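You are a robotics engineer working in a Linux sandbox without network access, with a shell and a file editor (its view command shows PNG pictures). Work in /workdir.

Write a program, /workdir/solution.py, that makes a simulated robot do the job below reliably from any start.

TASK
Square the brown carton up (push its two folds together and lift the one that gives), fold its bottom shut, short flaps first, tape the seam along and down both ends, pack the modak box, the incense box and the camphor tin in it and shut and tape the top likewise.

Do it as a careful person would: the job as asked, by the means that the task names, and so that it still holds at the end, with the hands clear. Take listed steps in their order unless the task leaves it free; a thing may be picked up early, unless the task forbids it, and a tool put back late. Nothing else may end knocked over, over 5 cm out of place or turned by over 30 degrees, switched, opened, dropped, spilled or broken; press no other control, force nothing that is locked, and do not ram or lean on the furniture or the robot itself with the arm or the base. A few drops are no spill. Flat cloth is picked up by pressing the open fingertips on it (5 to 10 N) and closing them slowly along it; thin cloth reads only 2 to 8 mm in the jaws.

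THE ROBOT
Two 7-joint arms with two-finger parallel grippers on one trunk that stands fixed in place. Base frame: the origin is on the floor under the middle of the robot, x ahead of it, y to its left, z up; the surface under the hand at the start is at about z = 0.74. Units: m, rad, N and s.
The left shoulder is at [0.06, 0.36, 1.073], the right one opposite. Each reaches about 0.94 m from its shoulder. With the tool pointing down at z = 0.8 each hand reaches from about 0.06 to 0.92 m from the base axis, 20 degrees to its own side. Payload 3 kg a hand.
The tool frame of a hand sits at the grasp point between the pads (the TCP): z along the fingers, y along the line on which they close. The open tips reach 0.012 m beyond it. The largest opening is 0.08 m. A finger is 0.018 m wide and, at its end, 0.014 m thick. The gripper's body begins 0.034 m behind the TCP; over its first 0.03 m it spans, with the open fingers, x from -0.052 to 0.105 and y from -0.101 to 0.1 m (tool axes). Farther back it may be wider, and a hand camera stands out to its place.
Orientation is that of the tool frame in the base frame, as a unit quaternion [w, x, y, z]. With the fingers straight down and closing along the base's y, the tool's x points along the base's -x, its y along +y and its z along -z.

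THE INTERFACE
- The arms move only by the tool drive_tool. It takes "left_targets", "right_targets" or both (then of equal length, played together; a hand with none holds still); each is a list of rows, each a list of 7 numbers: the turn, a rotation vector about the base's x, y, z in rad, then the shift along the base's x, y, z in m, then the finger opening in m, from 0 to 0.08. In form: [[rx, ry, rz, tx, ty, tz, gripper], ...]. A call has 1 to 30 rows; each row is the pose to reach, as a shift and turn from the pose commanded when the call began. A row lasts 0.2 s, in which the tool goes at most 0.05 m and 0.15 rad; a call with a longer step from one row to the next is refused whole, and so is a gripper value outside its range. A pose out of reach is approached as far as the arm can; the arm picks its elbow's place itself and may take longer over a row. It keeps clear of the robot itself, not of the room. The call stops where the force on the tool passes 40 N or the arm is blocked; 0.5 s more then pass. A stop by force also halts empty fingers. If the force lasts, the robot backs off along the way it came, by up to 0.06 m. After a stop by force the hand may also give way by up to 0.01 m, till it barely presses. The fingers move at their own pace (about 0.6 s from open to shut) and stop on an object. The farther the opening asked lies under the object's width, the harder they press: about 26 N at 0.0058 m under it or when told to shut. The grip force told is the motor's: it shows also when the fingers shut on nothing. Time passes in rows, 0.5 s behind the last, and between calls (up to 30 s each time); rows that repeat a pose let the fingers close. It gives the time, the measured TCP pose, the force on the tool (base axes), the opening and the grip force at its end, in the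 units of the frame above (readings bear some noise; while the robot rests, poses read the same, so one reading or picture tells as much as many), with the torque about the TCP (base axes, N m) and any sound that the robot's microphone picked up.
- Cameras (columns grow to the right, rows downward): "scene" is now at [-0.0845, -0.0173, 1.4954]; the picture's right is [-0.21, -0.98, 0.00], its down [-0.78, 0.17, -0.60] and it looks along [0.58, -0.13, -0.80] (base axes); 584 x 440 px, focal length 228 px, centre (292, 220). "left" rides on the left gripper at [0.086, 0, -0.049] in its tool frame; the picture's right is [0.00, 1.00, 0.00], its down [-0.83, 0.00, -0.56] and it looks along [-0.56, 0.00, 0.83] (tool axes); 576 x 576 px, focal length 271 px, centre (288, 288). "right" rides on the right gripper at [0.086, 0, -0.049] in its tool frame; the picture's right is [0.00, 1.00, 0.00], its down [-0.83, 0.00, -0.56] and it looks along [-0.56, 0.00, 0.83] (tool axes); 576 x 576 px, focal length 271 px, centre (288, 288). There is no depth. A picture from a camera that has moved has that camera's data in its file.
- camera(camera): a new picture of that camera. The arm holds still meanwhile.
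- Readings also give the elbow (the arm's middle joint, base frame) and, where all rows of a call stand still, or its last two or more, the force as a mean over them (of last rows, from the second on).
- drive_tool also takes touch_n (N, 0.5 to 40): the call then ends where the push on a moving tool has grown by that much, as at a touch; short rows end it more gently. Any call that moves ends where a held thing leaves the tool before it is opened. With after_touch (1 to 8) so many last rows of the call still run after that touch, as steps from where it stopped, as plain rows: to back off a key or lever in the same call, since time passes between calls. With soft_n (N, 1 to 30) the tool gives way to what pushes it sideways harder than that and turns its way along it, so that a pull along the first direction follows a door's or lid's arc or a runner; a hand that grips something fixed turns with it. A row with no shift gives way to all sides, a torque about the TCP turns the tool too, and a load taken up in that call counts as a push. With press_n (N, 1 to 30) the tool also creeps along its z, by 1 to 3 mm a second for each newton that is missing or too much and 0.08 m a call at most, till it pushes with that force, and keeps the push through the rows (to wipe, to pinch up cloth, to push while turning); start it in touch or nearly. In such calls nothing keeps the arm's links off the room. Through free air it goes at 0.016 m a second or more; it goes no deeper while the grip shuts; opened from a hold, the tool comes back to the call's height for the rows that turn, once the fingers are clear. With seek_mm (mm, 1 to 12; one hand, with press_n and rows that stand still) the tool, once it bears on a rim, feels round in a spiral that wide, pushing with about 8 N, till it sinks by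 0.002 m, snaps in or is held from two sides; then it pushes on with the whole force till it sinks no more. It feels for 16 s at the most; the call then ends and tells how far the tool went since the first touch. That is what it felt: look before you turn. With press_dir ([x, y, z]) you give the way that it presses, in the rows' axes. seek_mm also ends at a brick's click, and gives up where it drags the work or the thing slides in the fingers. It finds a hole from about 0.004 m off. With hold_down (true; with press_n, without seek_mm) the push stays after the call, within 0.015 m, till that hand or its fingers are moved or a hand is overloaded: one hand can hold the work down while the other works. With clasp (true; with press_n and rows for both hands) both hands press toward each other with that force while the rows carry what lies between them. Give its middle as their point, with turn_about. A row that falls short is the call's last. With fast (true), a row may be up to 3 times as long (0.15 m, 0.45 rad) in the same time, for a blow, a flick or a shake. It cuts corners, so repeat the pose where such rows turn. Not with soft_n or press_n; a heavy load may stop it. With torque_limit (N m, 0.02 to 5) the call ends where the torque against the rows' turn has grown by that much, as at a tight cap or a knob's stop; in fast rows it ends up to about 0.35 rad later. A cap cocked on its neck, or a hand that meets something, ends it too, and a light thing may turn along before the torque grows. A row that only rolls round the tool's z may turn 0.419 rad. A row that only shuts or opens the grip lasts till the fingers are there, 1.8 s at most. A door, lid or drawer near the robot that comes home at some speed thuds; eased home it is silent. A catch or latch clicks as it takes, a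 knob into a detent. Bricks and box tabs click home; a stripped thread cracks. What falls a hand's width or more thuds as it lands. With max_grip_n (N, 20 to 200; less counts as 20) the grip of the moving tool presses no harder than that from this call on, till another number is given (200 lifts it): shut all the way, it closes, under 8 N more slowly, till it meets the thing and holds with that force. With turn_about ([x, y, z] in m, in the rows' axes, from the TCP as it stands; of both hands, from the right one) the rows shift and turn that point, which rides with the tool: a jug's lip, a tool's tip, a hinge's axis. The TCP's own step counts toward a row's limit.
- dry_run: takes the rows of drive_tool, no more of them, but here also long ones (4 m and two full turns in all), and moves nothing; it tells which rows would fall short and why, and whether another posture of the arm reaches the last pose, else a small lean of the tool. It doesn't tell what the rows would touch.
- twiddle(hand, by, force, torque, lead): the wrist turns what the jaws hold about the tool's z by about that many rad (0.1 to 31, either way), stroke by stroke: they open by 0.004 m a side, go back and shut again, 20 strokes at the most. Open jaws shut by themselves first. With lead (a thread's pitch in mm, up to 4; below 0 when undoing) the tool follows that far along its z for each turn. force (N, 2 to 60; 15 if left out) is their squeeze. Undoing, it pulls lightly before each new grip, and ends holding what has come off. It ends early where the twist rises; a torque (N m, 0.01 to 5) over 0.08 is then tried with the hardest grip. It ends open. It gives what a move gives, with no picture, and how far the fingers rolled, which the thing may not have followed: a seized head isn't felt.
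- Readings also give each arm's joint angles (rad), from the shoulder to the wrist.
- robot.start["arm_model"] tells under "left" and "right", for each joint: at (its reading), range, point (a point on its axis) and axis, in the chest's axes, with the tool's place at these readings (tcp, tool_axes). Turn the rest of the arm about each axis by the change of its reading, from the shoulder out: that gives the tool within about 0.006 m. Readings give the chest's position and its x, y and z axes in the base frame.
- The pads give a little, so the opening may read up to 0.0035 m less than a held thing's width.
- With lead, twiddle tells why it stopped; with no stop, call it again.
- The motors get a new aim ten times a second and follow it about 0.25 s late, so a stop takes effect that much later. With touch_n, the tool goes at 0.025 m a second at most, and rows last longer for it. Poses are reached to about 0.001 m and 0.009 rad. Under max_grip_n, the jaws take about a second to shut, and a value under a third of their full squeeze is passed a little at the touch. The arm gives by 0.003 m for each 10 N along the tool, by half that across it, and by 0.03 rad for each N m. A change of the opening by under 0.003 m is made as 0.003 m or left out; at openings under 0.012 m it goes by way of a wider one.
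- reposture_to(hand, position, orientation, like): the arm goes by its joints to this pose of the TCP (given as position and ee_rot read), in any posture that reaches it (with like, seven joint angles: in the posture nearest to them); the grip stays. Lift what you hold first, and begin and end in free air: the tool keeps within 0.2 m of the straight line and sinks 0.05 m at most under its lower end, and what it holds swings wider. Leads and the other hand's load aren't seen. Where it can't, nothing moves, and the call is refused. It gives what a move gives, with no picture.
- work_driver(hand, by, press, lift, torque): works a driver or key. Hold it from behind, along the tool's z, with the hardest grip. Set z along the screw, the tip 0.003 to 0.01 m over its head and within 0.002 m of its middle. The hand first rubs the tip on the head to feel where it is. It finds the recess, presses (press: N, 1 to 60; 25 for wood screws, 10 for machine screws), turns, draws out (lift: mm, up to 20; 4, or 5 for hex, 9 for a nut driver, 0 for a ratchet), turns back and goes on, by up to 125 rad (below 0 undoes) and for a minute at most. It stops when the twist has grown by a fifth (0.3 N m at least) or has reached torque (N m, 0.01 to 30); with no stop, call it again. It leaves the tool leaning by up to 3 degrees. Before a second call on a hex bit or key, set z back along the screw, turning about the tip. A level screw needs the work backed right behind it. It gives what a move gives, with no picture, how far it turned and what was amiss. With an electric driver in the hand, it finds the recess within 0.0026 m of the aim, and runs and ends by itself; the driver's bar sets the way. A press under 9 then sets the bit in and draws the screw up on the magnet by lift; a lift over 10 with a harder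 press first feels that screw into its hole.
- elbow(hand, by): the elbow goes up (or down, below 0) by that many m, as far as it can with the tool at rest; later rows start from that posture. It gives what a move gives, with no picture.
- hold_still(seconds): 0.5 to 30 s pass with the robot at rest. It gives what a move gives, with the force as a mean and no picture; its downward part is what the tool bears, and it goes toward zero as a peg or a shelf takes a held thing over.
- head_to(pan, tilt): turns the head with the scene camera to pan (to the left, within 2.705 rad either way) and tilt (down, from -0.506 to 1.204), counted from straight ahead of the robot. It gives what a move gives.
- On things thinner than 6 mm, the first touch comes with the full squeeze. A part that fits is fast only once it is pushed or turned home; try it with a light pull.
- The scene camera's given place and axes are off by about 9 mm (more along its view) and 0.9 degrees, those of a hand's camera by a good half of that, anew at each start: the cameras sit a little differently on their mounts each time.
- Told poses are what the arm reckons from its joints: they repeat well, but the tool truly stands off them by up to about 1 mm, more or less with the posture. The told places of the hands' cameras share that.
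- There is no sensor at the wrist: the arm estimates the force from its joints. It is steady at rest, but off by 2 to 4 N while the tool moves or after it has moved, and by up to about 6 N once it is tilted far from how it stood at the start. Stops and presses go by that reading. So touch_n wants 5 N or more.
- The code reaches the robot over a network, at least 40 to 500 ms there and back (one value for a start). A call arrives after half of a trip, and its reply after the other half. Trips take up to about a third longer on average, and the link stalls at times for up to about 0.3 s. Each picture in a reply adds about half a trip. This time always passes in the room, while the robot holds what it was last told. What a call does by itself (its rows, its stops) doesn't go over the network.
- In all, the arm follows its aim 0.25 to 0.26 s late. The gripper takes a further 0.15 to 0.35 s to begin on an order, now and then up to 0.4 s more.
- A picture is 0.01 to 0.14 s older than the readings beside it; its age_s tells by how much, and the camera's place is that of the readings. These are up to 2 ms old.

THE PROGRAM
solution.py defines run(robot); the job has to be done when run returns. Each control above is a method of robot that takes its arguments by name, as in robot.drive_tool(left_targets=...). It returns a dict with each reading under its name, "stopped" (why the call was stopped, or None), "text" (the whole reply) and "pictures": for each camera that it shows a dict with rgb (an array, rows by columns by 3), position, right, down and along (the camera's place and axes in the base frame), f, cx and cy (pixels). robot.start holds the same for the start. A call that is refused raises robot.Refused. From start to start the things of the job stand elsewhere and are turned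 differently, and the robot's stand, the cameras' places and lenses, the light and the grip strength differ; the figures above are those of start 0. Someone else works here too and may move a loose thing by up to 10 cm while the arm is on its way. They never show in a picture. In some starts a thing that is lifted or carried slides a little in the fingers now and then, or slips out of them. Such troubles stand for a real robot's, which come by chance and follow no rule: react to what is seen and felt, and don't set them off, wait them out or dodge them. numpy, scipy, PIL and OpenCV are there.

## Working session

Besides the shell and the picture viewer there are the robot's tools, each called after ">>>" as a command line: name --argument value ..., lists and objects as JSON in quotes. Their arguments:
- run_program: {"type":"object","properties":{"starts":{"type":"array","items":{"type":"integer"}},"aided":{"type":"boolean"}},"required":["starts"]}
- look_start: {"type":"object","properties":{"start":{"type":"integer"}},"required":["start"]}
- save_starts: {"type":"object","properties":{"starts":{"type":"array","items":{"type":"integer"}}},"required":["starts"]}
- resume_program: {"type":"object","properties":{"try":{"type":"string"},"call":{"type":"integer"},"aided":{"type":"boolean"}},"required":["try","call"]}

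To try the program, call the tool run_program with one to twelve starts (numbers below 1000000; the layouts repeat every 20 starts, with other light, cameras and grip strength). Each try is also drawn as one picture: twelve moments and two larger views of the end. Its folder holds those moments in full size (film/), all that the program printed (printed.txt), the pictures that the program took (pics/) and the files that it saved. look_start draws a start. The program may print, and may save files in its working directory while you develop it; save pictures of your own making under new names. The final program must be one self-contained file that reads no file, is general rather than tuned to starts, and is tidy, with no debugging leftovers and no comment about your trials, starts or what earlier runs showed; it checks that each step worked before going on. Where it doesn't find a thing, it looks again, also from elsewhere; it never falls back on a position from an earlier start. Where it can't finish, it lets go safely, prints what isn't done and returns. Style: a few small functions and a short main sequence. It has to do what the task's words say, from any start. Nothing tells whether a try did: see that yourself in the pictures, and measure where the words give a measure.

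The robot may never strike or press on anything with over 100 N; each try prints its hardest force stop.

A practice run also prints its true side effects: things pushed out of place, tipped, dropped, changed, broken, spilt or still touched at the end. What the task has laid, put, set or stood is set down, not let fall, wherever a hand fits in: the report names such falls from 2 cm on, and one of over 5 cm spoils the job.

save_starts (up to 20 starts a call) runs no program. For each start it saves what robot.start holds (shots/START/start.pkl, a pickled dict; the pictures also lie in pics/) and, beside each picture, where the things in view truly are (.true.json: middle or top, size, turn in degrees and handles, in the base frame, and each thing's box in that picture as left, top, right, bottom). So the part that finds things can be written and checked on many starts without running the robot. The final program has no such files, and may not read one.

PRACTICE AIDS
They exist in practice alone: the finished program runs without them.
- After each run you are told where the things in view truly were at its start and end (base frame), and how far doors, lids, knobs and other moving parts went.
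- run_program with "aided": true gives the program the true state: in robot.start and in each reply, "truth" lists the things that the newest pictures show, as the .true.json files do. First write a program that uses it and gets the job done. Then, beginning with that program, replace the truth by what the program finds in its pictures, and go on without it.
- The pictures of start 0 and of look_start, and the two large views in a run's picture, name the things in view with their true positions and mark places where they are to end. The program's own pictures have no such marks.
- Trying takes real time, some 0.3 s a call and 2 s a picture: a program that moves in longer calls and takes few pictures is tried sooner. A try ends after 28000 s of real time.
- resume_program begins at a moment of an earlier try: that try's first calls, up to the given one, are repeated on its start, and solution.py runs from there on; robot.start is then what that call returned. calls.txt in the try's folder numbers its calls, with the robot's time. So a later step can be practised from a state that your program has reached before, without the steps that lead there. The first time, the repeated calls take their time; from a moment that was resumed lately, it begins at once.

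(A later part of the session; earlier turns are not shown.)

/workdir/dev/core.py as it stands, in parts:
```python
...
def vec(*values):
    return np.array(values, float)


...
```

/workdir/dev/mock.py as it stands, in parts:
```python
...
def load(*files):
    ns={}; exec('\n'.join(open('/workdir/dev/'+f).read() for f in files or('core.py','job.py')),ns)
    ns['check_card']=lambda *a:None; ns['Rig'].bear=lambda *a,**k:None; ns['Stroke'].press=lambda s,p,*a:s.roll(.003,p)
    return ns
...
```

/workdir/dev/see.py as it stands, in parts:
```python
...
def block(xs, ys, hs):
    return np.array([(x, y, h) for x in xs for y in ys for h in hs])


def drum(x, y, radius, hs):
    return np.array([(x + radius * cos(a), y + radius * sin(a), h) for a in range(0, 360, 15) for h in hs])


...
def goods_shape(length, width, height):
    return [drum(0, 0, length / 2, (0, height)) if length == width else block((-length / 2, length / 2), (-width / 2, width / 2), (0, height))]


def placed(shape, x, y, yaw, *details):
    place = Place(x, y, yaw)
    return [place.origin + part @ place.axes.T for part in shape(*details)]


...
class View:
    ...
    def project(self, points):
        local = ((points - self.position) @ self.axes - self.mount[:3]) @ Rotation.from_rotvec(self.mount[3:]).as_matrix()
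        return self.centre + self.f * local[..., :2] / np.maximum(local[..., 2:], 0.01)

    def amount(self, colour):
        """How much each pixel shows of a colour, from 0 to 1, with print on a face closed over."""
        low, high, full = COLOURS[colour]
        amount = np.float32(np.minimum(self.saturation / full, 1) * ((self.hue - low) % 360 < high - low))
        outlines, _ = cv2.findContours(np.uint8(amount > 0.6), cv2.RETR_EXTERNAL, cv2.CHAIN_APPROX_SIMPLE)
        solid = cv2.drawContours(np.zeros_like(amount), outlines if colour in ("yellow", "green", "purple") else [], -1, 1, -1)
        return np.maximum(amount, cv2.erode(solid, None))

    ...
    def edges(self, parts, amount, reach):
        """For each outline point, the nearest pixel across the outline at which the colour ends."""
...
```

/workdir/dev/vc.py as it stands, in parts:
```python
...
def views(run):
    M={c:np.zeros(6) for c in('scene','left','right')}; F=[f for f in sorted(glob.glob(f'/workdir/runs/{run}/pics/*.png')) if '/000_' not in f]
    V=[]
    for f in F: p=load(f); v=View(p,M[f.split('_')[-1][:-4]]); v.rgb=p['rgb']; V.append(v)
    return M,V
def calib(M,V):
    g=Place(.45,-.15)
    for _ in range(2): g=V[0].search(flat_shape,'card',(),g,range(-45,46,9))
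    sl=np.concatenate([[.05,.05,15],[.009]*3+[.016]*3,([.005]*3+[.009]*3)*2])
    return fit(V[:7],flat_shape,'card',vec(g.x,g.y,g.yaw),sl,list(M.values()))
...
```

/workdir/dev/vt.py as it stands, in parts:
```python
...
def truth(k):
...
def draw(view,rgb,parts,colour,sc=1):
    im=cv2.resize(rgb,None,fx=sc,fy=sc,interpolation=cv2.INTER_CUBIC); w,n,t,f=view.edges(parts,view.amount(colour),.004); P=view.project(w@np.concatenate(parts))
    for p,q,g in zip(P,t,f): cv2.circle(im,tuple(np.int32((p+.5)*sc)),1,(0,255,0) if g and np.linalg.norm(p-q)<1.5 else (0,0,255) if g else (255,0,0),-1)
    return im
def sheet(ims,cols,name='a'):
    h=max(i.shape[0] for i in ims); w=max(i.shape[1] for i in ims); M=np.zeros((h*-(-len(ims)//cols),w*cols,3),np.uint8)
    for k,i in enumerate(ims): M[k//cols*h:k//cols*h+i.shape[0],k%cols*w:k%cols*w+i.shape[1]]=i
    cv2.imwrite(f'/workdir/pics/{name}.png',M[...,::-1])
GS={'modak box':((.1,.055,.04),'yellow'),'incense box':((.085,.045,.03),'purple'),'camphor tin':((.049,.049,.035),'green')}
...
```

```bash
cd /workdir/dev; cat eyes0.py; cat vc.py; cat vt.py; cat dbg.py; cat tail.py; cat build.sh part.sh
```

```text
CAMERA, SIGHT = vec(0.086, 0, -0.049), vec(-0.41, 0, 0.91)      # in the tool frame


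def gaze(target, yaw, pitch, distance):
    """The hand's pose that has the target in clear view of its camera."""
    turn = rot(Z, yaw) @ rot(Y, pitch) @ down(0)
    return target - turn @ (CAMERA + distance * SIGHT), turn, OPEN

class Eyes:
    def __init__(s,rig): s.rig=rig; s.mounts={c:np.zeros(6) for c in('scene','left','right')}
    def view(s,c): return View(s.rig.robot.camera(camera=c)['pictures'][c],s.mounts[c])
    def rough(s,v,shape,col,yaws):
        g=Place(.45,-.15)
        for _ in range(2): g=v.search(shape,col,(),g,yaws)
        return Place(*fit([v],shape,col,vec(g.x,g.y,g.yaw),vec(.03,.03,15))[0])
    def collect(s):
        rig=s.rig; rig.rest(); v=s.view('scene'); flat=s.rough(v,flat_shape,'card',range(-45,46,9))
        for hand,side in zip(HANDS,(1,-1)):
            for yaw,pitch,d in((10,0,.36),(90,0,.5),(170,20,.34)):
                rig.move(**{hand:gaze(flat.origin,-side*yaw,pitch,d)}); s.view(hand)
            rig.rest(hand)
        gun=s.rough(v,gun_shape,'red',range(-60,61,10))
        for p in(gun.tool(.03,0,.24,down(0),.08),gun.tool(.03,0,.12,down(0),.08)): rig.move(right=p); s.view('right')
        rig.rest('right')
        for (n,((l,w,h),_,_)),c in zip(GOODS.items(),('yellow','purple','green')):
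            t=s.rough(v,lambda:goods_shape(l,w,h),c,range(-180,0,20) if l!=w else [-180])
            for z in(.2,h+.04): rig.move(left=t.tip(0,0,z,down(0),w+.022)); s.view('left')
            rig.lift(left=.12*Z)
        rig.rest()
from vt import *
def views(run):
    M={c:np.zeros(6) for c in('scene','left','right')}; F=[f for f in sorted(glob.glob(f'/workdir/runs/{run}/pics/*.png')) if '/000_' not in f]
    V=[]
    for f in F: p=load(f); v=View(p,M[f.split('_')[-1][:-4]]); v.rgb=p['rgb']; V.append(v)
    return M,V
def calib(M,V):
    g=Place(.45,-.15)
    for _ in range(2): g=V[0].search(flat_shape,'card',(),g,range(-45,46,9))
    sl=np.concatenate([[.05,.05,15],[.009]*3+[.016]*3,([.005]*3+[.009]*3)*2])
    return fit(V[:7],flat_shape,'card',vec(g.x,g.y,g.yaw),sl,list(M.values()))
if __name__=='__main__':
  ims=[]
  for run in sys.argv[1:]:
    M,V=views(run); T=truth(int(run.split('start')[1])); t0=time.time(); r,q=calib(M,V); E=lambda r,n:'%s %.1f %.1f %.1f'%(n[:3],*((r[:2]-T[n][:2])*1e3),(r[2]-T[n][2]+90)%180-90 if n!='camphor tin' else 0)
    print(run,E(r,'flat'),'q%.2f'%q,'%.1fs'%(time.time()-t0),*[(m*[1e3,1e3,1e3,57.3,57.3,57.3]).round(1) for m in M.values()])
    ims=[draw(v,v.rgb,placed(flat_shape,*r),'card') for v in V[:7]]
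    print('   single:',*[E(a,'flat')[4:]+' q%.2f |'%b for a,b in(fit([v],flat_shape,'card',r,vec(.03,.03,15)) for v in V[:7])])
    for n,shape,col,yaws,idx in [('gun',gun_shape,'red',range(-60,61,10),(0,7,8))]+[(n,(lambda s=s:goods_shape(*s)),c,range(-180,0,20),(0,9+2*i,10+2*i)) for i,(n,(s,c)) in enumerate(GS.items())]:
        g=Place(.45,-.15); o=[]
        for _ in range(2): g=V[0].search(shape,col,(),g,yaws)
        r=vec(g.x,g.y,g.yaw)
        for i in idx:
            r,q=fit([V[i]],shape,col,r,vec(.03,.03,15)); o.append(E(r,n)+' q%.2f'%q)
            if i: ims.append(draw(V[i],V[i].rgb,placed(shape,*r),col))
        print('   ',' | '.join(o))
  sheet([cv2.resize(i,None,fx=.6,fy=.6,interpolation=cv2.INTER_AREA) for i in ims[1:9]],4)
import pickle,json,glob,time,sys
exec(open('/workdir/dev/core.py').read()); exec(open('/workdir/dev/see.py').read())
from geo import load
np.set_printoptions(precision=4,suppress=True,linewidth=200)
def truth(k):
    T={}
    for c in('scene','left','right'):
        for t in json.load(open(f'/workdir/shots/{k}/pics/000_{c}.true.json'))['things']: T[t['name']]=t
    O={'back top flap':(.0485,-.07),'back bottom flap':(-.0485,-.07),'front top flap':(.0485,.07),'front bottom flap':(-.0485,.07),'left top flap':(.0445,.1),'left bottom flap':(-.0445,.1),'back wall':(0,-.17),'left wall':(0,.03)}
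    P=[(v,T['brown carton '+n]['pivot'][:2]) for n,v in O.items() if 'brown carton '+n in T]; a,b=np.array([p[0] for p in P]),np.array([p[1] for p in P])
    r=least_squares(lambda v:(a@rot(Z,v[2])[:2,:2].T+v[:2]-b).ravel(),[.45,-.2,0]).x
    t=T['red tape gun']; p=vec(*t['handles'][0])+.04*rot(Z,t['yaw'])@X
    return {'flat':r,'gun':vec(p[0],p[1],t['yaw']),**{n:vec(*T[n]['centre'][:2],T[n]['yaw']) for n in('modak box','incense box','camphor tin')}}
def draw(view,rgb,parts,colour,sc=1):
    im=cv2.resize(rgb,None,fx=sc,fy=sc,interpolation=cv2.INTER_CUBIC); w,n,t,f=view.edges(parts,view.amount(colour),.004); P=view.project(w@np.concatenate(parts))
    for p,q,g in zip(P,t,f): cv2.circle(im,tuple(np.int32((p+.5)*sc)),1,(0,255,0) if g and np.linalg.norm(p-q)<1.5 else (0,0,255) if g else (255,0,0),-1)
    return im
def sheet(ims,cols,name='a'):
    h=max(i.shape[0] for i in ims); w=max(i.shape[1] for i in ims); M=np.zeros((h*-(-len(ims)//cols),w*cols,3),np.uint8)
    for k,i in enumerate(ims): M[k//cols*h:k//cols*h+i.shape[0],k%cols*w:k%cols*w+i.shape[1]]=i
    cv2.imwrite(f'/workdir/pics/{name}.png',M[...,::-1])
GS={'modak box':((.1,.055,.04),'yellow'),'incense box':((.085,.045,.03),'purple'),'camphor tin':((.049,.049,.035),'green')}
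if __name__=='__main__':
    for k in range(40):
        S=pickle.load(open(f'/workdir/shots/{k}/start.pkl','rb')); T=truth(k); v=View(S['pictures']['scene'],np.zeros(6)); o=[]; t0=time.time()
        for n,shape,col,det,yaws,sl in [('flat',flat_shape,'card',(),range(-45,46,9),[]),('gun',gun_shape,'red',(),range(-60,61,10),[])]+[(n,(lambda s=s:goods_shape(*s)),c,(),range(-180,0,20),[]) for n,(s,c) in GS.items()]:
            g=Place(.45,-.15)
            for _ in range(2): g=v.search(shape,col,det,g,yaws)
            r,q=fit([v],shape,col,vec(g.x,g.y,g.yaw,*det),vec(.03,.03,15,*sl)); e=r[:3]-T[n]
            o.append('%s %3.0f,%3.0f,%3.0f q%.2f'%(n[:3],e[0]*1e3,e[1]*1e3,(e[2]+90)%180-90 if n!='camphor tin' else 0,q))
        print(k,' | '.join(o),'%.1fs'%(time.time()-t0))
# ---------------- development layer ----------------
import json, functools
np.set_printoptions(precision=3, suppress=True, linewidth=220)
RNG = vec(2.86,1.73,2.86,3.04,2.86,3.12,2.08), vec(-2.86,-1.73,-2.86,.1,-2.86,-.58,-3.65)
class Spy:
    def __init__(s, robot): s.r=robot; s.start=robot.start; s.n=0; s.T={}; s.reset(); s.verbose=False; s.Q=np.eye(3); s.brief=False; s.G=0; s.note(robot.start)
    def reset(s): s.F={h:0 for h in HANDS}; s.m={h:(9,0) for h in HANDS}; s.snd=[]
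    def note(s, r):
        T=r.get('truth'); T=T.get('things') if isinstance(T,dict) else T
        s.fresh={t['name']:t for t in T or []}; s.T.update(s.fresh)
    def __getattr__(s, name):
        def f(**kw):
            s.n+=1; r=getattr(s.r,name)(**kw); s.note(r)
            if name=='camera' and s.fresh:
                json.dump(s.fresh,open(f'truth_{s.n:03d}_{kw["camera"]}.json','w'))
            if 'left_position' in r:
                for h in HANDS:
                    s.F[h]=max(s.F[h],np.linalg.norm(r[h+'_contact_force'])); q=vec(*r[h+'_joint angles']); m=np.minimum(RNG[0]-q,q-RNG[1]); s.m[h]=min(s.m[h],(round(float(m.min()),2),int(m.argmin())+1))
                ex=[l for l in r['text'].split('\n') if not l.startswith(('clock','left_','right_','chest','head pan','left joints allow','right joints allow','stops so far','heard'))]
                s.snd+=[f'{s.n}:'+l[7:90].strip().replace('rip, ','r').replace('rip','r') for l in r['text'].split('\n') if l.startswith('heard')]
                s.G=max(s.G,r['right_grasp_force'])
                if (s.verbose and name=='drive_tool') or (ex and name=='drive_tool' and 'touch_n' not in kw):
                    print(f'  [{s.n}]',*[f"{h[0]} {vec(*r[h+'_position'])} F{(s.Q.T@vec(*r[h+'_contact_force'])).round(0)} T{(s.Q.T@vec(*r[h+'_ft_torque']))[0]:.2f} w{r[h+'_gripper_width']:.4f}" for h in (HANDS if not s.brief else [h for h in HANDS if h+'_targets' in kw]) ],s.state()[:38],' | '.join(ex)[:260],*[l[7:] for l in r['text'].split('\n') if l.startswith('heard')])
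                    if ex: print('     q',[np.round(r[h+'_joint angles'],2) for h in HANDS])
            return r
        return f
    def box(s):
        T=s.fresh; W={n.split()[2]:vec(*t['centre']) for n,t in T.items() if n.endswith(' wall')}
        for a,b,k in(('left','right',0),):
            if a in W and b in W:
                d=W[a]-W[b]; c=(W[a]+W[b])/2; return c[0],c[1],c[2],(np.degrees(np.arctan2(d[1],d[0]))+k)%180-90
        for e in('top','bottom'):
            a,b=[T.get(f'brown carton {k} {e} flap') for k in('left','right')]
            if a and b:
                a,b=vec(*a['pivot']),vec(*b['pivot']); d=a-b; c=(a+b)/2; return *c,np.degrees(np.arctan2(d[1],d[0]))%180-90
        for e in('top','bottom'):
            a,b=[T.get(f'brown carton {k} {e} flap') for k in('front','back')]
            if a and b:
                c=(vec(*a['pivot'])+vec(*b['pivot']))/2; d=a['axis']; return *c,np.degrees(np.arctan2(d[1],d[0]))%180-90
        if 'brown carton' in T:
            t=T['brown carton']; yaw=(t['yaw']+180)%180-90; c=vec(*t['centre']); o=[w for w in W.values()]
            sg=1 if not o else np.sign((o[0]-c)@rot(Z,yaw)@X); c=c+sg*.072*rot(Z,yaw)@X
            return c[0],c[1],c[2],yaw
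        if 'brown carton inside' in T: t=T['brown carton inside']; return *t['top'],(t['yaw']+180)%180-90
    def state(s):
        T=s.fresh; b=s.box()
        return ('(%.3f,%.3f,%.3f,%.0f) '%b if b else '')+' '.join(f"{''.join(w[0] for w in n.split()[2:])}={T[n]['now']:.0f}" for n in sorted(T) if 'now' in T[n] and abs(T[n]['now'])>4 and not n.endswith(('left wall','back wall')))
def traced(fn):
    @functools.wraps(fn)
    def g(rig,*a,**k):
        s=rig.robot; s.reset(); n=s.n; s.verbose=fn.__name__ in VERBOSE; s.Q=next((p.axes for p in a if isinstance(p,Place)),np.eye(3))
        try: return fn(rig,*a,**k)
        finally:
            s.verbose=False
            print(f"{fn.__name__[:9]} {n}-{s.n} F{s.F['left']:.0f}/{s.F['right']:.0f}",*[f'{h[0]}{s.m[h]}' for h in HANDS if s.m[h][0]<.15],s.state(),*s.snd,*([f'G{s.G:.0f}'] if fn.__name__=='take_gun' else []))
    return g
VERBOSE=()
for _n in 'slide square_up stand_upturned set_square fold_short_flaps fold_long_flaps take_gun lay_gun tape_seam turn_over spread_long_flaps pack'.split(): globals()[_n]=traced(globals()[_n])
def inspect(rig,top):
    rig.move(left=top.tip(0,.15,.16,down(-90),OPEN),right=top.tip(0,-.15,.16,down(90),OPEN))
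    rig.move(left=top.tip(0,.135,.03,rot(X,-12)@down(-90),OPEN),right=top.tip(0.02,-.135,.03,rot(X,5)@down(90),OPEN))
    rig.robot.camera(camera='left'); rig.robot.camera(camera='right')
    rig.move(left=top.tip(0,.15,.16,down(-90),OPEN),right=top.tip(0,-.15,.16,down(90),OPEN))
    rig.rest()
_run=run
def run(robot):
    spy=Spy(robot)
    try: _run(spy)
    except Trouble as e:
        print('TROUBLE',e)
        for c in('scene','left','right'): spy.camera(camera=c)
#!/bin/bash
cd /workdir/dev; cat "$@" > ../solution.py; python3 -m py_compile ../solution.py
#!/bin/bash
# part.sh 'verbose names' 'body'
cd /workdir/dev
cat > _part.py <<EOT
VERBOSE=tuple('$1'.split())
def run(robot):
    rig=Rig(Spy(robot)); eyes=Eyes(rig); pic=lambda c='scene':rig.robot.camera(camera=c)
    try:
$(echo "$2" | sed 's/^/        /')
    except Trouble as e: print('TROUBLE',e); pic(); pic('left'); pic('right')
EOT
./build.sh core.py see.py ${EYES:-eyes.py} job.py dbg.py _part.py
```

```bash
cd /workdir/dev; cat _part.py; ls ../runs | tail -15; cat ../shots/0/pics/000_scene.true.json | python3 -c "
import json,sys
for t in json.load(sys.stdin)['things']: print({k:v for k,v in t.items() if k not in('box',)})"
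```

```text
VERBOSE=tuple(''.split())
def run(robot):
    rig=Rig(Spy(robot)); eyes=Eyes(rig); pic=lambda c='scene':rig.robot.camera(camera=c)
    try:
        eyes.collect(); print({h:rig.robot.m[h] for h in HANDS})
    except Trouble as e: print('TROUBLE',e); pic(); pic('left'); pic('right')
048_start15
049_start15
050_start15
051_start15
052_start15
053_start15
054_start15
055_start15
056_start15
057_start15
058_start0
058_start10
058_start12
059_start12
061_start33
{'name': 'brown carton', 'centre': [0.503, -0.228, 0.742], 'size': [0.2, 0.096, 0.004], 'yaw': -122.0, 'tilt': 0, 'foot_top_z': [0.74, 0.743]}
{'name': 'modak box', 'centre': [0.385, 0.013, 0.76], 'size': [0.1, 0.055, 0.04], 'yaw': -107.0, 'tilt': 0, 'foot_top_z': [0.74, 0.78]}
{'name': 'brown carton inside', 'top': [0.468, -0.206, 0.813], 'size': [0.188, 0.128], 'yaw': -122.0}
{'name': 'incense box', 'centre': [0.523, -0.026, 0.755], 'size': [0.085, 0.045, 0.03], 'yaw': -90.0, 'tilt': 0, 'foot_top_z': [0.74, 0.77]}
{'name': 'camphor tin', 'centre': [0.592, -0.018, 0.757], 'size': [0.049, 0.049, 0.035], 'yaw': -87.0, 'tilt': 0, 'foot_top_z': [0.74, 0.775]}
{'name': 'brown carton back wall', 'centre': [0.428, -0.346, 0.751], 'moves': 'turns', 'axis': [-0.84, 0.54, 0.0], 'pivot': [0.375, -0.431, 0.749], 'now': 178.0, 'shut_open': [90.0, 0.0]}
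{'name': 'brown carton back bottom flap', 'centre': [0.357, -0.301, 0.751], 'handles': [[0.317, -0.314, 0.751]], 'moves': 'turns', 'axis': [-0.54, -0.84, 0.0], 'pivot': [0.388, -0.321, 0.751], 'now': 0.0, 'shut_open': [90.0, 0.0]}
{'name': 'brown carton back top flap', 'centre': [0.499, -0.391, 0.751], 'handles': [[0.522, -0.406, 0.751]], 'moves': 'turns', 'axis': [0.54, 0.84, 0.0], 'pivot': [0.469, -0.372, 0.751], 'now': 0.0, 'shut_open': [90.0, 0.0]}
{'name': 'brown carton front bottom flap', 'centre': [0.432, -0.183, 0.742], 'handles': [[0.427, -0.141, 0.742]], 'moves': 'turns', 'axis': [0.54, 0.84, 0.0], 'pivot': [0.463, -0.202, 0.742], 'now': 0.0, 'shut_open': [90.0, 0.0]}
{'name': 'brown carton left wall', 'centre': [0.519, -0.203, 0.748], 'moves': 'turns', 'axis': [-0.84, 0.54, 0.0], 'pivot': [0.482, -0.262, 0.749], 'now': 2.0, 'shut_open': [90.0, 0.0]}
{'name': 'brown carton left bottom flap', 'centre': [0.452, -0.16, 0.748], 'handles': [[0.417, -0.164, 0.749]], 'moves': 'turns', 'axis': [-0.54, -0.84, 0.03], 'pivot': [0.482, -0.179, 0.748], 'now': 0.0, 'shut_open': [90.0, 0.0]}
{'name': 'brown carton front top flap', 'centre': [0.574, -0.273, 0.742], 'handles': [[0.597, -0.288, 0.742]], 'moves': 'turns', 'axis': [-0.54, -0.84, 0.0], 'pivot': [0.544, -0.254, 0.742], 'now': 0.0, 'shut_open': [90.0, 0.0]}
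{'name': 'brown carton left top flap', 'centre': [0.587, -0.246, 0.748], 'handles': [[0.61, -0.26, 0.748]], 'moves': 'turns', 'axis': [0.54, 0.84, -0.03], 'pivot': [0.557, -0.227, 0.748], 'now': 0.0, 'shut_open': [90.0, 0.0]}
{'name': 'red tape gun', 'centre': [0.509, -0.581, 0.769], 'size': [0.307, 0.125, 0.058], 'yaw': 19.0, 'tilt': 0, 'foot_top_z': [0.74, 0.798], 'handles': [[0.426, -0.628, 0.769]]}
```

>>> run_program --starts '[31,18,12]' --aided true

```text
start 31: the program ran to its end; ended at 67 s after 44 calls; force stops 0; side effects: none; picture: runs/062_start31/film.png
truly, at the start (base frame, m): brown carton middle [0.499, -0.183, 0.742], turned -105.0 degrees; modak box middle [0.384, 0.079, 0.76], turned -87.0 degrees; brown carton inside top [0.458, -0.172, 0.813], turned -105.0 degrees; incense box middle [0.51, 0.056, 0.755], turned -101.0 degrees; camphor tin middle [0.628, 0.097, 0.757], turned -106.0 degrees; brown carton back top flap middle [0.544, -0.34, 0.751], turned to 0.0 degrees (shut 90.0, open 0.0); brown carton back wall middle [0.463, -0.318, 0.751], turned to 178.0 degrees (shut 90.0, open 0.0); brown carton front top flap middle [0.58, -0.205, 0.742], turned to 0.0 degrees (shut 90.0, open 0.0); brown carton left top flap middle [0.584, -0.175, 0.748], turned to 0.0 degrees (shut 90.0, open 0.0); brown carton left wall middle [0.507, -0.154, 0.748], turned to 2.0 degrees (shut 90.0, open 0.0); brown carton back bottom flap middle [0.382, -0.297, 0.751], turned to 0.0 degrees (shut 90.0, open 0.0); brown carton front bottom flap middle [0.418, -0.162, 0.742], turned to 0.0 degrees (shut 90.0, open 0.0); brown carton left bottom flap middle [0.429, -0.133, 0.748], turned to 0.0 degrees (shut 90.0, open 0.0);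 red tape gun middle [0.497, -0.55, 0.769], turned 11.0 degrees; carton leaflet middle [0.853, -0.205, 0.873], turned -85.0 degrees
truly, at the end (base frame, m): brown carton middle [0.499, -0.183, 0.742], turned -105.0 degrees; modak box middle [0.384, 0.079, 0.76], turned -87.0 degrees; brown carton inside top [0.458, -0.172, 0.813], turned -105.0 degrees; incense box middle [0.51, 0.056, 0.755], turned -101.0 degrees; camphor tin middle [0.628, 0.097, 0.757], turned -106.0 degrees; red tape gun middle [0.497, -0.55, 0.769], turned 11.0 degrees; brown carton right wall middle [0.455, -0.348, 0.744], turned to 2.0 degrees (shut 90.0, open 0.0); brown carton right top flap middle [0.532, -0.368, 0.744], turned to -0.0 degrees (shut 90.0, open 0.0); brown carton back wall middle [0.463, -0.318, 0.751], turned to 178.0 degrees (shut 90.0, open 0.0); brown carton right bottom flap middle [0.378, -0.327, 0.744], turned to -0.0 degrees (shut 90.0, open 0.0); brown carton back top flap middle [0.544, -0.34, 0.751], turned to 0.0 degrees (shut 90.0, open 0.0); brown carton back bottom flap middle [0.382, -0.297, 0.751], turned to 0.0 degrees (shut 90.0, open 0.0)
truly, parts that move: brown carton back top flap turns from 90 (shut) to 0 (open) degrees: 0 at the start, 0 to 0 on the way, 0 at the end; brown carton back wall turns from 90 (shut) to 0 (open) degrees: 178 at the start, 178 to 178 on the way, 178 at the end; brown carton front top flap turns from 90 (shut) to 0 (open) degrees: 0 at the start, 0 to 0 on the way, 0 at the end; brown carton left top flap turns from 90 (shut) to 0 (open) degrees: 0 at the start, 0 to 0 on the way, 0 at the end; brown carton left wall turns from 90 (shut) to 0 (open) degrees: 2 at the start, 2 to 2 on the way, 2 at the end; brown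 carton back bottom flap turns from 90 (shut) to 0 (open) degrees: 0 at the start, 0 to 0 on the way, 0 at the end; brown carton front bottom flap turns from 90 (shut) to 0 (open) degrees: 0 at the start, 0 to 0 on the way, 0 at the end; brown carton left bottom flap turns from 90 (shut) to 0 (open) degrees: 0 at the start, 0 to 0 on the way, 0 at the end
{'left': (0.41, 4), 'right': (0.22, 4)}

start 18: the program ran to its end; ended at 73 s after 44 calls; force stops 0; side effects: none; picture: runs/062_start18/film.png
truly, at the start (base frame, m): brown carton middle [0.41, -0.18, 0.742], turned -90.0 degrees; modak box middle [0.32, 0.06, 0.76], turned -90.0 degrees; brown carton inside top [0.367, -0.18, 0.813], turned -90.0 degrees; incense box middle [0.42, 0.06, 0.755], turned -90.0 degrees; camphor tin middle [0.52, 0.06, 0.757], turned -90.0 degrees; carton leaflet middle [0.71, -0.23, 0.873], turned -90.0 degrees; brown carton back top flap middle [0.493, -0.32, 0.751], turned to 0.0 degrees (shut 90.0, open 0.0); brown carton back wall middle [0.41, -0.32, 0.751], turned to 178.0 degrees (shut 90.0, open 0.0); brown carton front top flap middle [0.493, -0.18, 0.742], turned to 0.0 degrees (shut 90.0, open 0.0); brown carton left top flap middle [0.489, -0.15, 0.748], turned to 0.0 degrees (shut 90.0, open 0.0); brown carton left wall middle [0.41, -0.15, 0.748], turned to 2.0 degrees (shut 90.0, open 0.0); red tape gun middle [0.42, -0.55, 0.769], turned 10.0 degrees; brown carton back bottom flap middle [0.326, -0.32, 0.751], turned to 0.0 degrees (shut 90.0, open 0.0); brown carton left bottom flap middle [0.33, -0.15, 0.748], turned to 0.0 degrees (shut 90.0, open 0.0); brown carton front bottom flap middle [0.326, -0.18, 0.742], turned to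 0.0 degrees (shut 90.0, open 0.0)
truly, at the end (base frame, m): brown carton middle [0.41, -0.18, 0.742], turned -90.0 degrees; modak box middle [0.32, 0.06, 0.76], turned -90.0 degrees; brown carton inside top [0.367, -0.18, 0.813], turned -90.0 degrees; incense box middle [0.42, 0.06, 0.755], turned -90.0 degrees; camphor tin middle [0.52, 0.06, 0.757], turned -90.0 degrees; red tape gun middle [0.42, -0.55, 0.769], turned 10.0 degrees; brown carton right wall middle [0.41, -0.35, 0.744], turned to 2.0 degrees (shut 90.0, open 0.0); brown carton right top flap middle [0.49, -0.35, 0.744], turned to -0.0 degrees (shut 90.0, open 0.0); brown carton back wall middle [0.41, -0.32, 0.751], turned to 178.0 degrees (shut 90.0, open 0.0); brown carton right bottom flap middle [0.33, -0.35, 0.744], turned to -0.0 degrees (shut 90.0, open 0.0); brown carton back top flap middle [0.493, -0.32, 0.751], turned to 0.0 degrees (shut 90.0, open 0.0); brown carton back bottom flap middle [0.326, -0.32, 0.751], turned to 0.0 degrees (shut 90.0, open 0.0)
truly, parts that move: brown carton back top flap turns from 90 (shut) to 0 (open) degrees: 0 at the start, 0 to 0 on the way, 0 at the end; brown carton back wall turns from 90 (shut) to 0 (open) degrees: 178 at the start, 178 to 178 on the way, 178 at the end; brown carton front top flap turns from 90 (shut) to 0 (open) degrees: 0 at the start, 0 to 0 on the way, 0 at the end; brown carton left top flap turns from 90 (shut) to 0 (open) degrees: 0 at the start, 0 to 0 on the way, 0 at the end; brown carton left wall turns from 90 (shut) to 0 (open) degrees: 2 at the start, 2 to 2 on the way, 2 at the end; brown carton back bottom flap turns from 90 (shut) to 0 (open) degrees: 0 at the start, 0 to 0 on the way, 0 at the end; brown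 carton left bottom flap turns from 90 (shut) to 0 (open) degrees: 0 at the start, 0 to 0 on the way, 0 at the end; brown carton front bottom flap turns from 90 (shut) to 0 (open) degrees: 0 at the start, 0 to 0 on the way, 0 at the end
{'left': (0.3, 4), 'right': (0.01, 4)}

start 12: the program ran to its end; ended at 71 s after 44 calls; force stops 0; side effects: none; picture: runs/062_start12/film.png
truly, at the start (base frame, m): brown carton middle [0.562, -0.044, 0.742], turned -96.0 degrees; modak box middle [0.482, 0.169, 0.76], turned -89.0 degrees; brown carton inside top [0.52, -0.039, 0.813], turned -96.0 degrees; incense box middle [0.558, 0.148, 0.755], turned -79.0 degrees; camphor tin middle [0.688, 0.173, 0.757], turned -123.0 degrees; brown carton back top flap middle [0.631, -0.191, 0.751], turned to 0.0 degrees (shut 90.0, open 0.0); brown carton back wall middle [0.548, -0.183, 0.751], turned to 178.0 degrees (shut 90.0, open 0.0); red tape gun middle [0.556, -0.453, 0.769], turned 19.0 degrees; brown carton back bottom flap middle [0.465, -0.174, 0.751], turned to 0.0 degrees (shut 90.0, open 0.0); carton leaflet middle [0.858, -0.105, 0.873], turned -100.0 degrees; brown carton front top flap middle [0.646, -0.052, 0.742], turned to 0.0 degrees (shut 90.0, open 0.0); brown carton left top flap middle [0.645, -0.022, 0.748], turned to 0.0 degrees (shut 90.0, open 0.0); brown carton left wall middle [0.565, -0.014, 0.748], turned to 2.0 degrees (shut 90.0, open 0.0); brown carton left bottom flap middle [0.486, -0.006, 0.748], turned to 0.0 degrees (shut 90.0, open 0.0); brown carton front bottom flap middle [0.479, -0.035, 0.742], turned to 0.0 degrees (shut 90.0, open 0.0)
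truly, at the end (base frame, m): brown carton middle [0.562, -0.044, 0.742], turned -96.0 degrees; modak box middle [0.482, 0.169, 0.76], turned -89.0 degrees; brown carton inside top [0.52, -0.039, 0.813], turned -96.0 degrees; incense box middle [0.558, 0.148, 0.755], turned -79.0 degrees; camphor tin middle [0.688, 0.173, 0.757], turned -123.0 degrees; red tape gun middle [0.556, -0.453, 0.769], turned 19.0 degrees; brown carton left bottom flap middle [0.486, -0.006, 0.748], turned to 0.0 degrees (shut 90.0, open 0.0); brown carton front bottom flap middle [0.479, -0.035, 0.742], turned to 0.0 degrees (shut 90.0, open 0.0); brown carton left wall middle [0.565, -0.014, 0.748], turned to 2.0 degrees (shut 90.0, open 0.0)
truly, parts that move: brown carton back top flap turns from 90 (shut) to 0 (open) degrees: 0 at the start, 0 to 0 on the way, 0 at the end; brown carton back wall turns from 90 (shut) to 0 (open) degrees: 178 at the start, 178 to 178 on the way, 178 at the end; brown carton back bottom flap turns from 90 (shut) to 0 (open) degrees: 0 at the start, 0 to 0 on the way, 0 at the end; brown carton front top flap turns from 90 (shut) to 0 (open) degrees: 0 at the start, 0 to 0 on the way, 0 at the end; brown carton left top flap turns from 90 (shut) to 0 (open) degrees: 0 at the start, 0 to 0 on the way, 0 at the end; brown carton left wall turns from 90 (shut) to 0 (open) degrees: 2 at the start, 2 to 2 on the way, 2 at the end; brown carton left bottom flap turns from 90 (shut) to 0 (open) degrees: 0 at the start, 0 to 0 on the way, 0 at the end; brown carton front bottom flap turns from 90 (shut) to 0 (open) degrees: 0 at the start, 0 to 0 on the way, 0 at the end
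{'left': (0.51, 4), 'right': (0.51, 4)}
```

```bash
cd /workdir/dev; python3 vc.py 061_start33 062_start31 062_start12 062_start18
```

```text
061_start33 fla -0.4 -0.4 -0.2 q0.77 0.5s [ -1.5 -16.7  -9.8  -0.6  -0.2   0.1] [ 4.4 -5.4  5.2  0.3 -0.4 -0.4] [ -1.    1.8 -10.6   0.3   1.   -0. ]
   single: -0.4 -0.4 -0.2 q0.99 | -0.5 -0.7 -0.3 q0.88 | -0.3 -0.6 -0.1 q0.88 | -0.8 -3.1 -0.0 q0.79 | 0.0 0.1 -0.2 q0.60 | 2.0 -0.5 0.2 q0.70 | 1.3 0.1 0.4 q0.82 |
    gun 6.1 7.5 2.7 q0.81 | gun 8.9 2.0 0.2 q0.64 | gun 7.0 2.1 0.4 q0.47
    mod 2.3 -5.0 -1.7 q0.88 | mod -0.6 -2.3 0.1 q0.78 | mod 0.4 -4.0 0.2 q0.79
    inc -0.0 -4.6 1.7 q0.80 | inc -0.4 -2.7 0.4 q1.00 | inc -1.5 -4.3 0.4 q0.86
    cam -4.4 -3.4 0.0 q1.00 | cam -2.5 0.1 0.0 q0.98 | cam -3.2 0.4 0.0 q0.72
062_start31 fla -1.0 -0.4 0.1 q0.87 0.5s [ 4.8 -8.8 20.7 -1.1  0.4 -0.5] [ 1.  -3.7 -6.8 -0.2  0.1 -0.1] [-1.   5.6 -1.2  0.2  0.8  0.3]
   single: -0.9 -0.4 0.0 q0.98 | -0.9 -0.5 -0.1 q0.81 | -1.1 0.0 0.2 q0.92 | -0.8 -0.6 0.3 q0.80 | -0.7 -0.6 -0.1 q0.89 | 0.0 -0.9 0.3 q0.83 | -0.9 -0.3 0.2 q0.81 |
    gun 13.8 6.9 1.8 q0.82 | gun 7.7 -0.9 -0.1 q0.62 | gun 7.3 -0.8 -0.2 q0.43
    mod 2.1 -5.2 -1.2 q1.00 | mod -3.9 0.4 0.1 q0.75 | mod -3.2 -0.2 0.4 q0.77
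    inc -1.8 -4.2 3.9 q0.75 | inc -2.2 0.6 -0.1 q1.00 | inc -2.3 0.0 0.2 q0.83
    cam -7.1 -5.0 0.0 q1.00 | cam -0.8 1.7 0.0 q0.98 | cam 0.2 2.6 0.0 q0.83
062_start12 fla 0.1 0.3 0.2 q0.86 0.5s [ 3.2 -1.9 19.4 -0.7  0.6  0. ] [ 3.5  4.6  6.9  1.  -0.4 -0.4] [2.4 2.5 0.3 0.2 0.4 0.4]
   single: 0.1 0.3 0.2 q0.98 | 0.1 -0.0 -0.1 q0.96 | 0.3 0.6 0.2 q0.86 | -0.2 -2.1 0.3 q0.78 | 0.3 0.2 0.0 q0.84 | 1.0 0.1 0.4 q0.92 | 0.4 2.1 0.3 q0.80 |
    gun 12.6 6.7 1.8 q0.92 | gun 8.9 2.5 0.2 q0.56 | gun 7.1 1.9 0.3 q0.44
    mod -2.9 -4.0 -1.6 q0.95 | mod 0.4 -1.7 0.1 q0.75 | mod 2.1 -2.9 -0.2 q0.97
    inc -4.7 -1.3 1.3 q0.50 | inc 1.8 -1.5 0.7 q0.95 | inc 2.9 -2.5 0.4 q0.86
    cam -6.9 -2.5 0.0 q1.00 | cam -2.8 -1.3 0.0 q0.89 | cam -3.0 -1.9 0.0 q0.79
062_start18 fla -0.2 -0.7 0.8 q0.82 0.5s [ -2.2 -16.8  26.6  -0.5  -0.2  -0.1] [ 4.1  0.6  6.7  0.5  0.4 -0.7] [-1.8  4.9 -3.7  0.6  0.5 -0. ]
   single: -0.1 -0.7 0.8 q0.98 | 0.3 -1.8 0.4 q0.80 | -0.3 -0.4 0.7 q0.89 | 0.0 -0.8 0.9 q0.77 | -0.4 -0.7 0.5 q0.93 | -2.7 -1.1 0.6 q0.79 | -0.3 -0.6 0.9 q0.78 |
    gun 15.9 4.2 2.1 q0.91 | gun 9.9 -1.6 1.1 q0.69 | gun 11.6 -2.1 1.1 q0.54
    mod 1.5 -7.6 1.7 q0.75 | mod -0.1 0.3 0.8 q0.88 | mod 1.1 -0.1 0.9 q0.69
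    inc -6.8 -5.8 3.5 q0.75 | inc -0.5 -0.6 0.8 q1.00 | inc 0.8 -0.5 0.1 q0.65
    cam -8.7 -3.8 0.0 q1.00 | cam -1.1 1.1 0.0 q0.91 | cam 0.1 0.2 0.0 q0.60
```

View /workdir/pics/a.png

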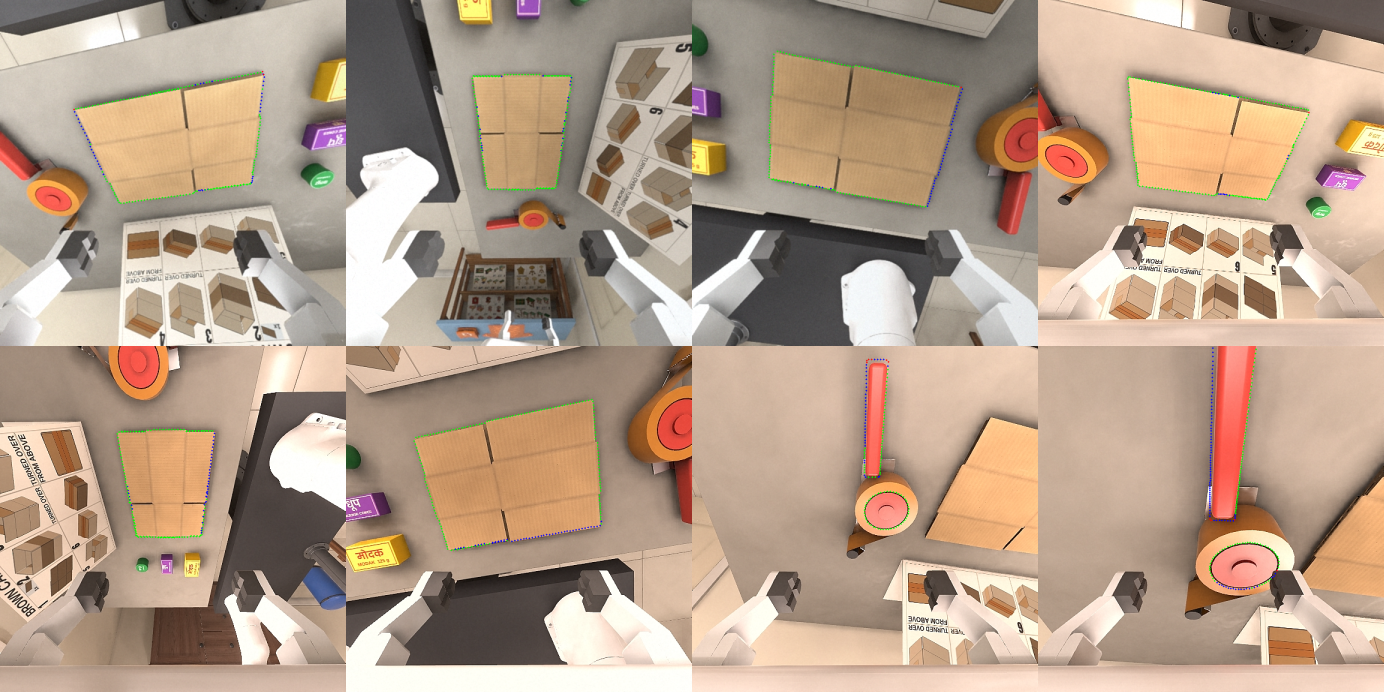

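```bash
cd /workdir/dev; cat > vd.py <<'EOT'
from vc import *
RUNS='061_start33 062_start31 062_start12 062_start18'.split()
D=[(views(r),truth(int(r.split('start')[1]))) for r in RUNS]
def flat(d):
    w1,w2,e1,e2,fl,fs,a,b,c,e,h1,h2=d
    return [block((-w1,w1),(0.03,e1),(0,h1)),block((-w2,w2),(-e2,0.03),(0.005,h2)),
      block((-fl,fl),(-0.028,a),(0,0.0036)),block((-fl,fl),(-b,0.028),(0.009,h2)),
      block((-fs,fs),(0.032,c),(0.005,0.009)),block((-fs,fs),(-e,-0.032),(0.003,0.007))]
def gun(d):
    a,b,w,h0,h1,x,y,r,h=d
    return [block((a,b),(-w,w),(h0,h1)),drum(x,y,r,(h,h+.001))]
d0=vec(.0445,.0485,.171,.171,.1185,.1145,.168,.168,.168,.168,.008,.0126, -.1,.03,.011,.015,.043,.09,.027,.038,.056, *[s for S,_ in GS.values() for s in S])
def items(d):
    for (M,V),T in D:
        for i in range(7): yield V[i],placed(lambda:flat(d[:12]),*T['flat']),'card'
        for i in(7,8): yield V[i],placed(lambda:gun(d[12:21]),*T['gun']),'red'
        for k,(n,(s,c)) in enumerate(GS.items()):
            e=d[21+3*k:24+3*k]
            for i in(9+2*k,10+2*k): yield V[i],placed(lambda:goods_shape(e[0],e[1] if k<2 else e[0],e[2]),*T[n]),c
for (M,V),T in D: calib(M,V)
MS=[m for (M,V),T in D for m in M.values()]; v=np.concatenate([d0,*MS]); n=len(d0)
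v0=np.concatenate([d0,np.zeros(len(v)-n)]); sl=np.concatenate([[.004]*12,[.01]*9,[.003]*9,*[[.009]*3+[.016]*3+([.005]*3+[.009]*3)*2]*len(D)])
AM=[a.amount(c) for a,p,c in items(d0)]
def res(v):
    for m,p in zip(MS,v[n:].reshape(-1,6)): m[:]=p
    return np.concatenate([((a.project(w@np.concatenate(p))-t)*nn).sum(1)[f] for (a,p,c),(w,nn,t,f) in zip(items(v[:n]),K)])
for reach,blur in((.012,3),(.008,1.5),(.005,1),(.004,.7)):
    K=[a.edges(p,am,reach) for (a,p,c),am in zip(items(v[:n]),AM)]
    v=least_squares(lambda v:np.concatenate([res(v)/blur,1.5*(v-v0)/sl]),v,x_scale=sl,loss='soft_l1',max_nfev=8).x
    print((np.abs(res(v))<1.5).mean())
print(v[:12]*1e3,v[12:21]*1e3,v[21:n]*1e3,sep='\n'); print((v[n:].reshape(-1,3,6)*[1e3,1e3,1e3,57.3,57.3,57.3]).round(1).reshape(-1,18))
I=list(items(v[:n])); sheet([draw(a,a.rgb,p,c)[50:400,80:500] for a,p,c in (I[k] for k in(46,48,49,51,52,53))],3)
EOT
time python3 vd.py
```

```text
0.8984375
0.9149704530531845
0.9232536284849118
0.9263093163882341
[ 45.6089  49.6096 172.0992 172.0745 120.3467 118.0672 169.6401 168.7632 167.1608 171.2728   5.6261  12.2633]
[-99.2861  32.25    11.1638  34.6008  42.2859  89.9399  27.1629  37.3675  54.7131]
[100.5574  56.201   40.6143  84.474   45.6174  30.4288  47.3453  49.      36.2008]
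[[  0.1  -7.5 -17.2   0.1  -0.4   0.2   3.4  -9.6   0.6  -0.4  -0.3  -0.5   0.8   0.6 -12.9   0.1   0.8   0.2]
 [  7.1  -2.6  13.7  -0.7   0.2   0.    5.   -3.2 -10.3  -0.2  -0.2  -0.2   3.9   4.7  -4.5  -0.    0.3   0. ]
 [  6.3   0.2  12.   -0.4   0.4   0.7   0.8   1.1   3.3   0.5  -0.1  -0.1   4.7   2.1  -3.3   0.1   0.2   0.5]
 [ -1.  -14.3  17.7  -0.1  -0.4   1.    3.    1.7   3.3   0.5   0.5   0.1   3.3   1.5  -5.6   0.2  -0.3   0.4]]
real	0m19.540s
user	0m25.056s
sys	0m0.417s
```

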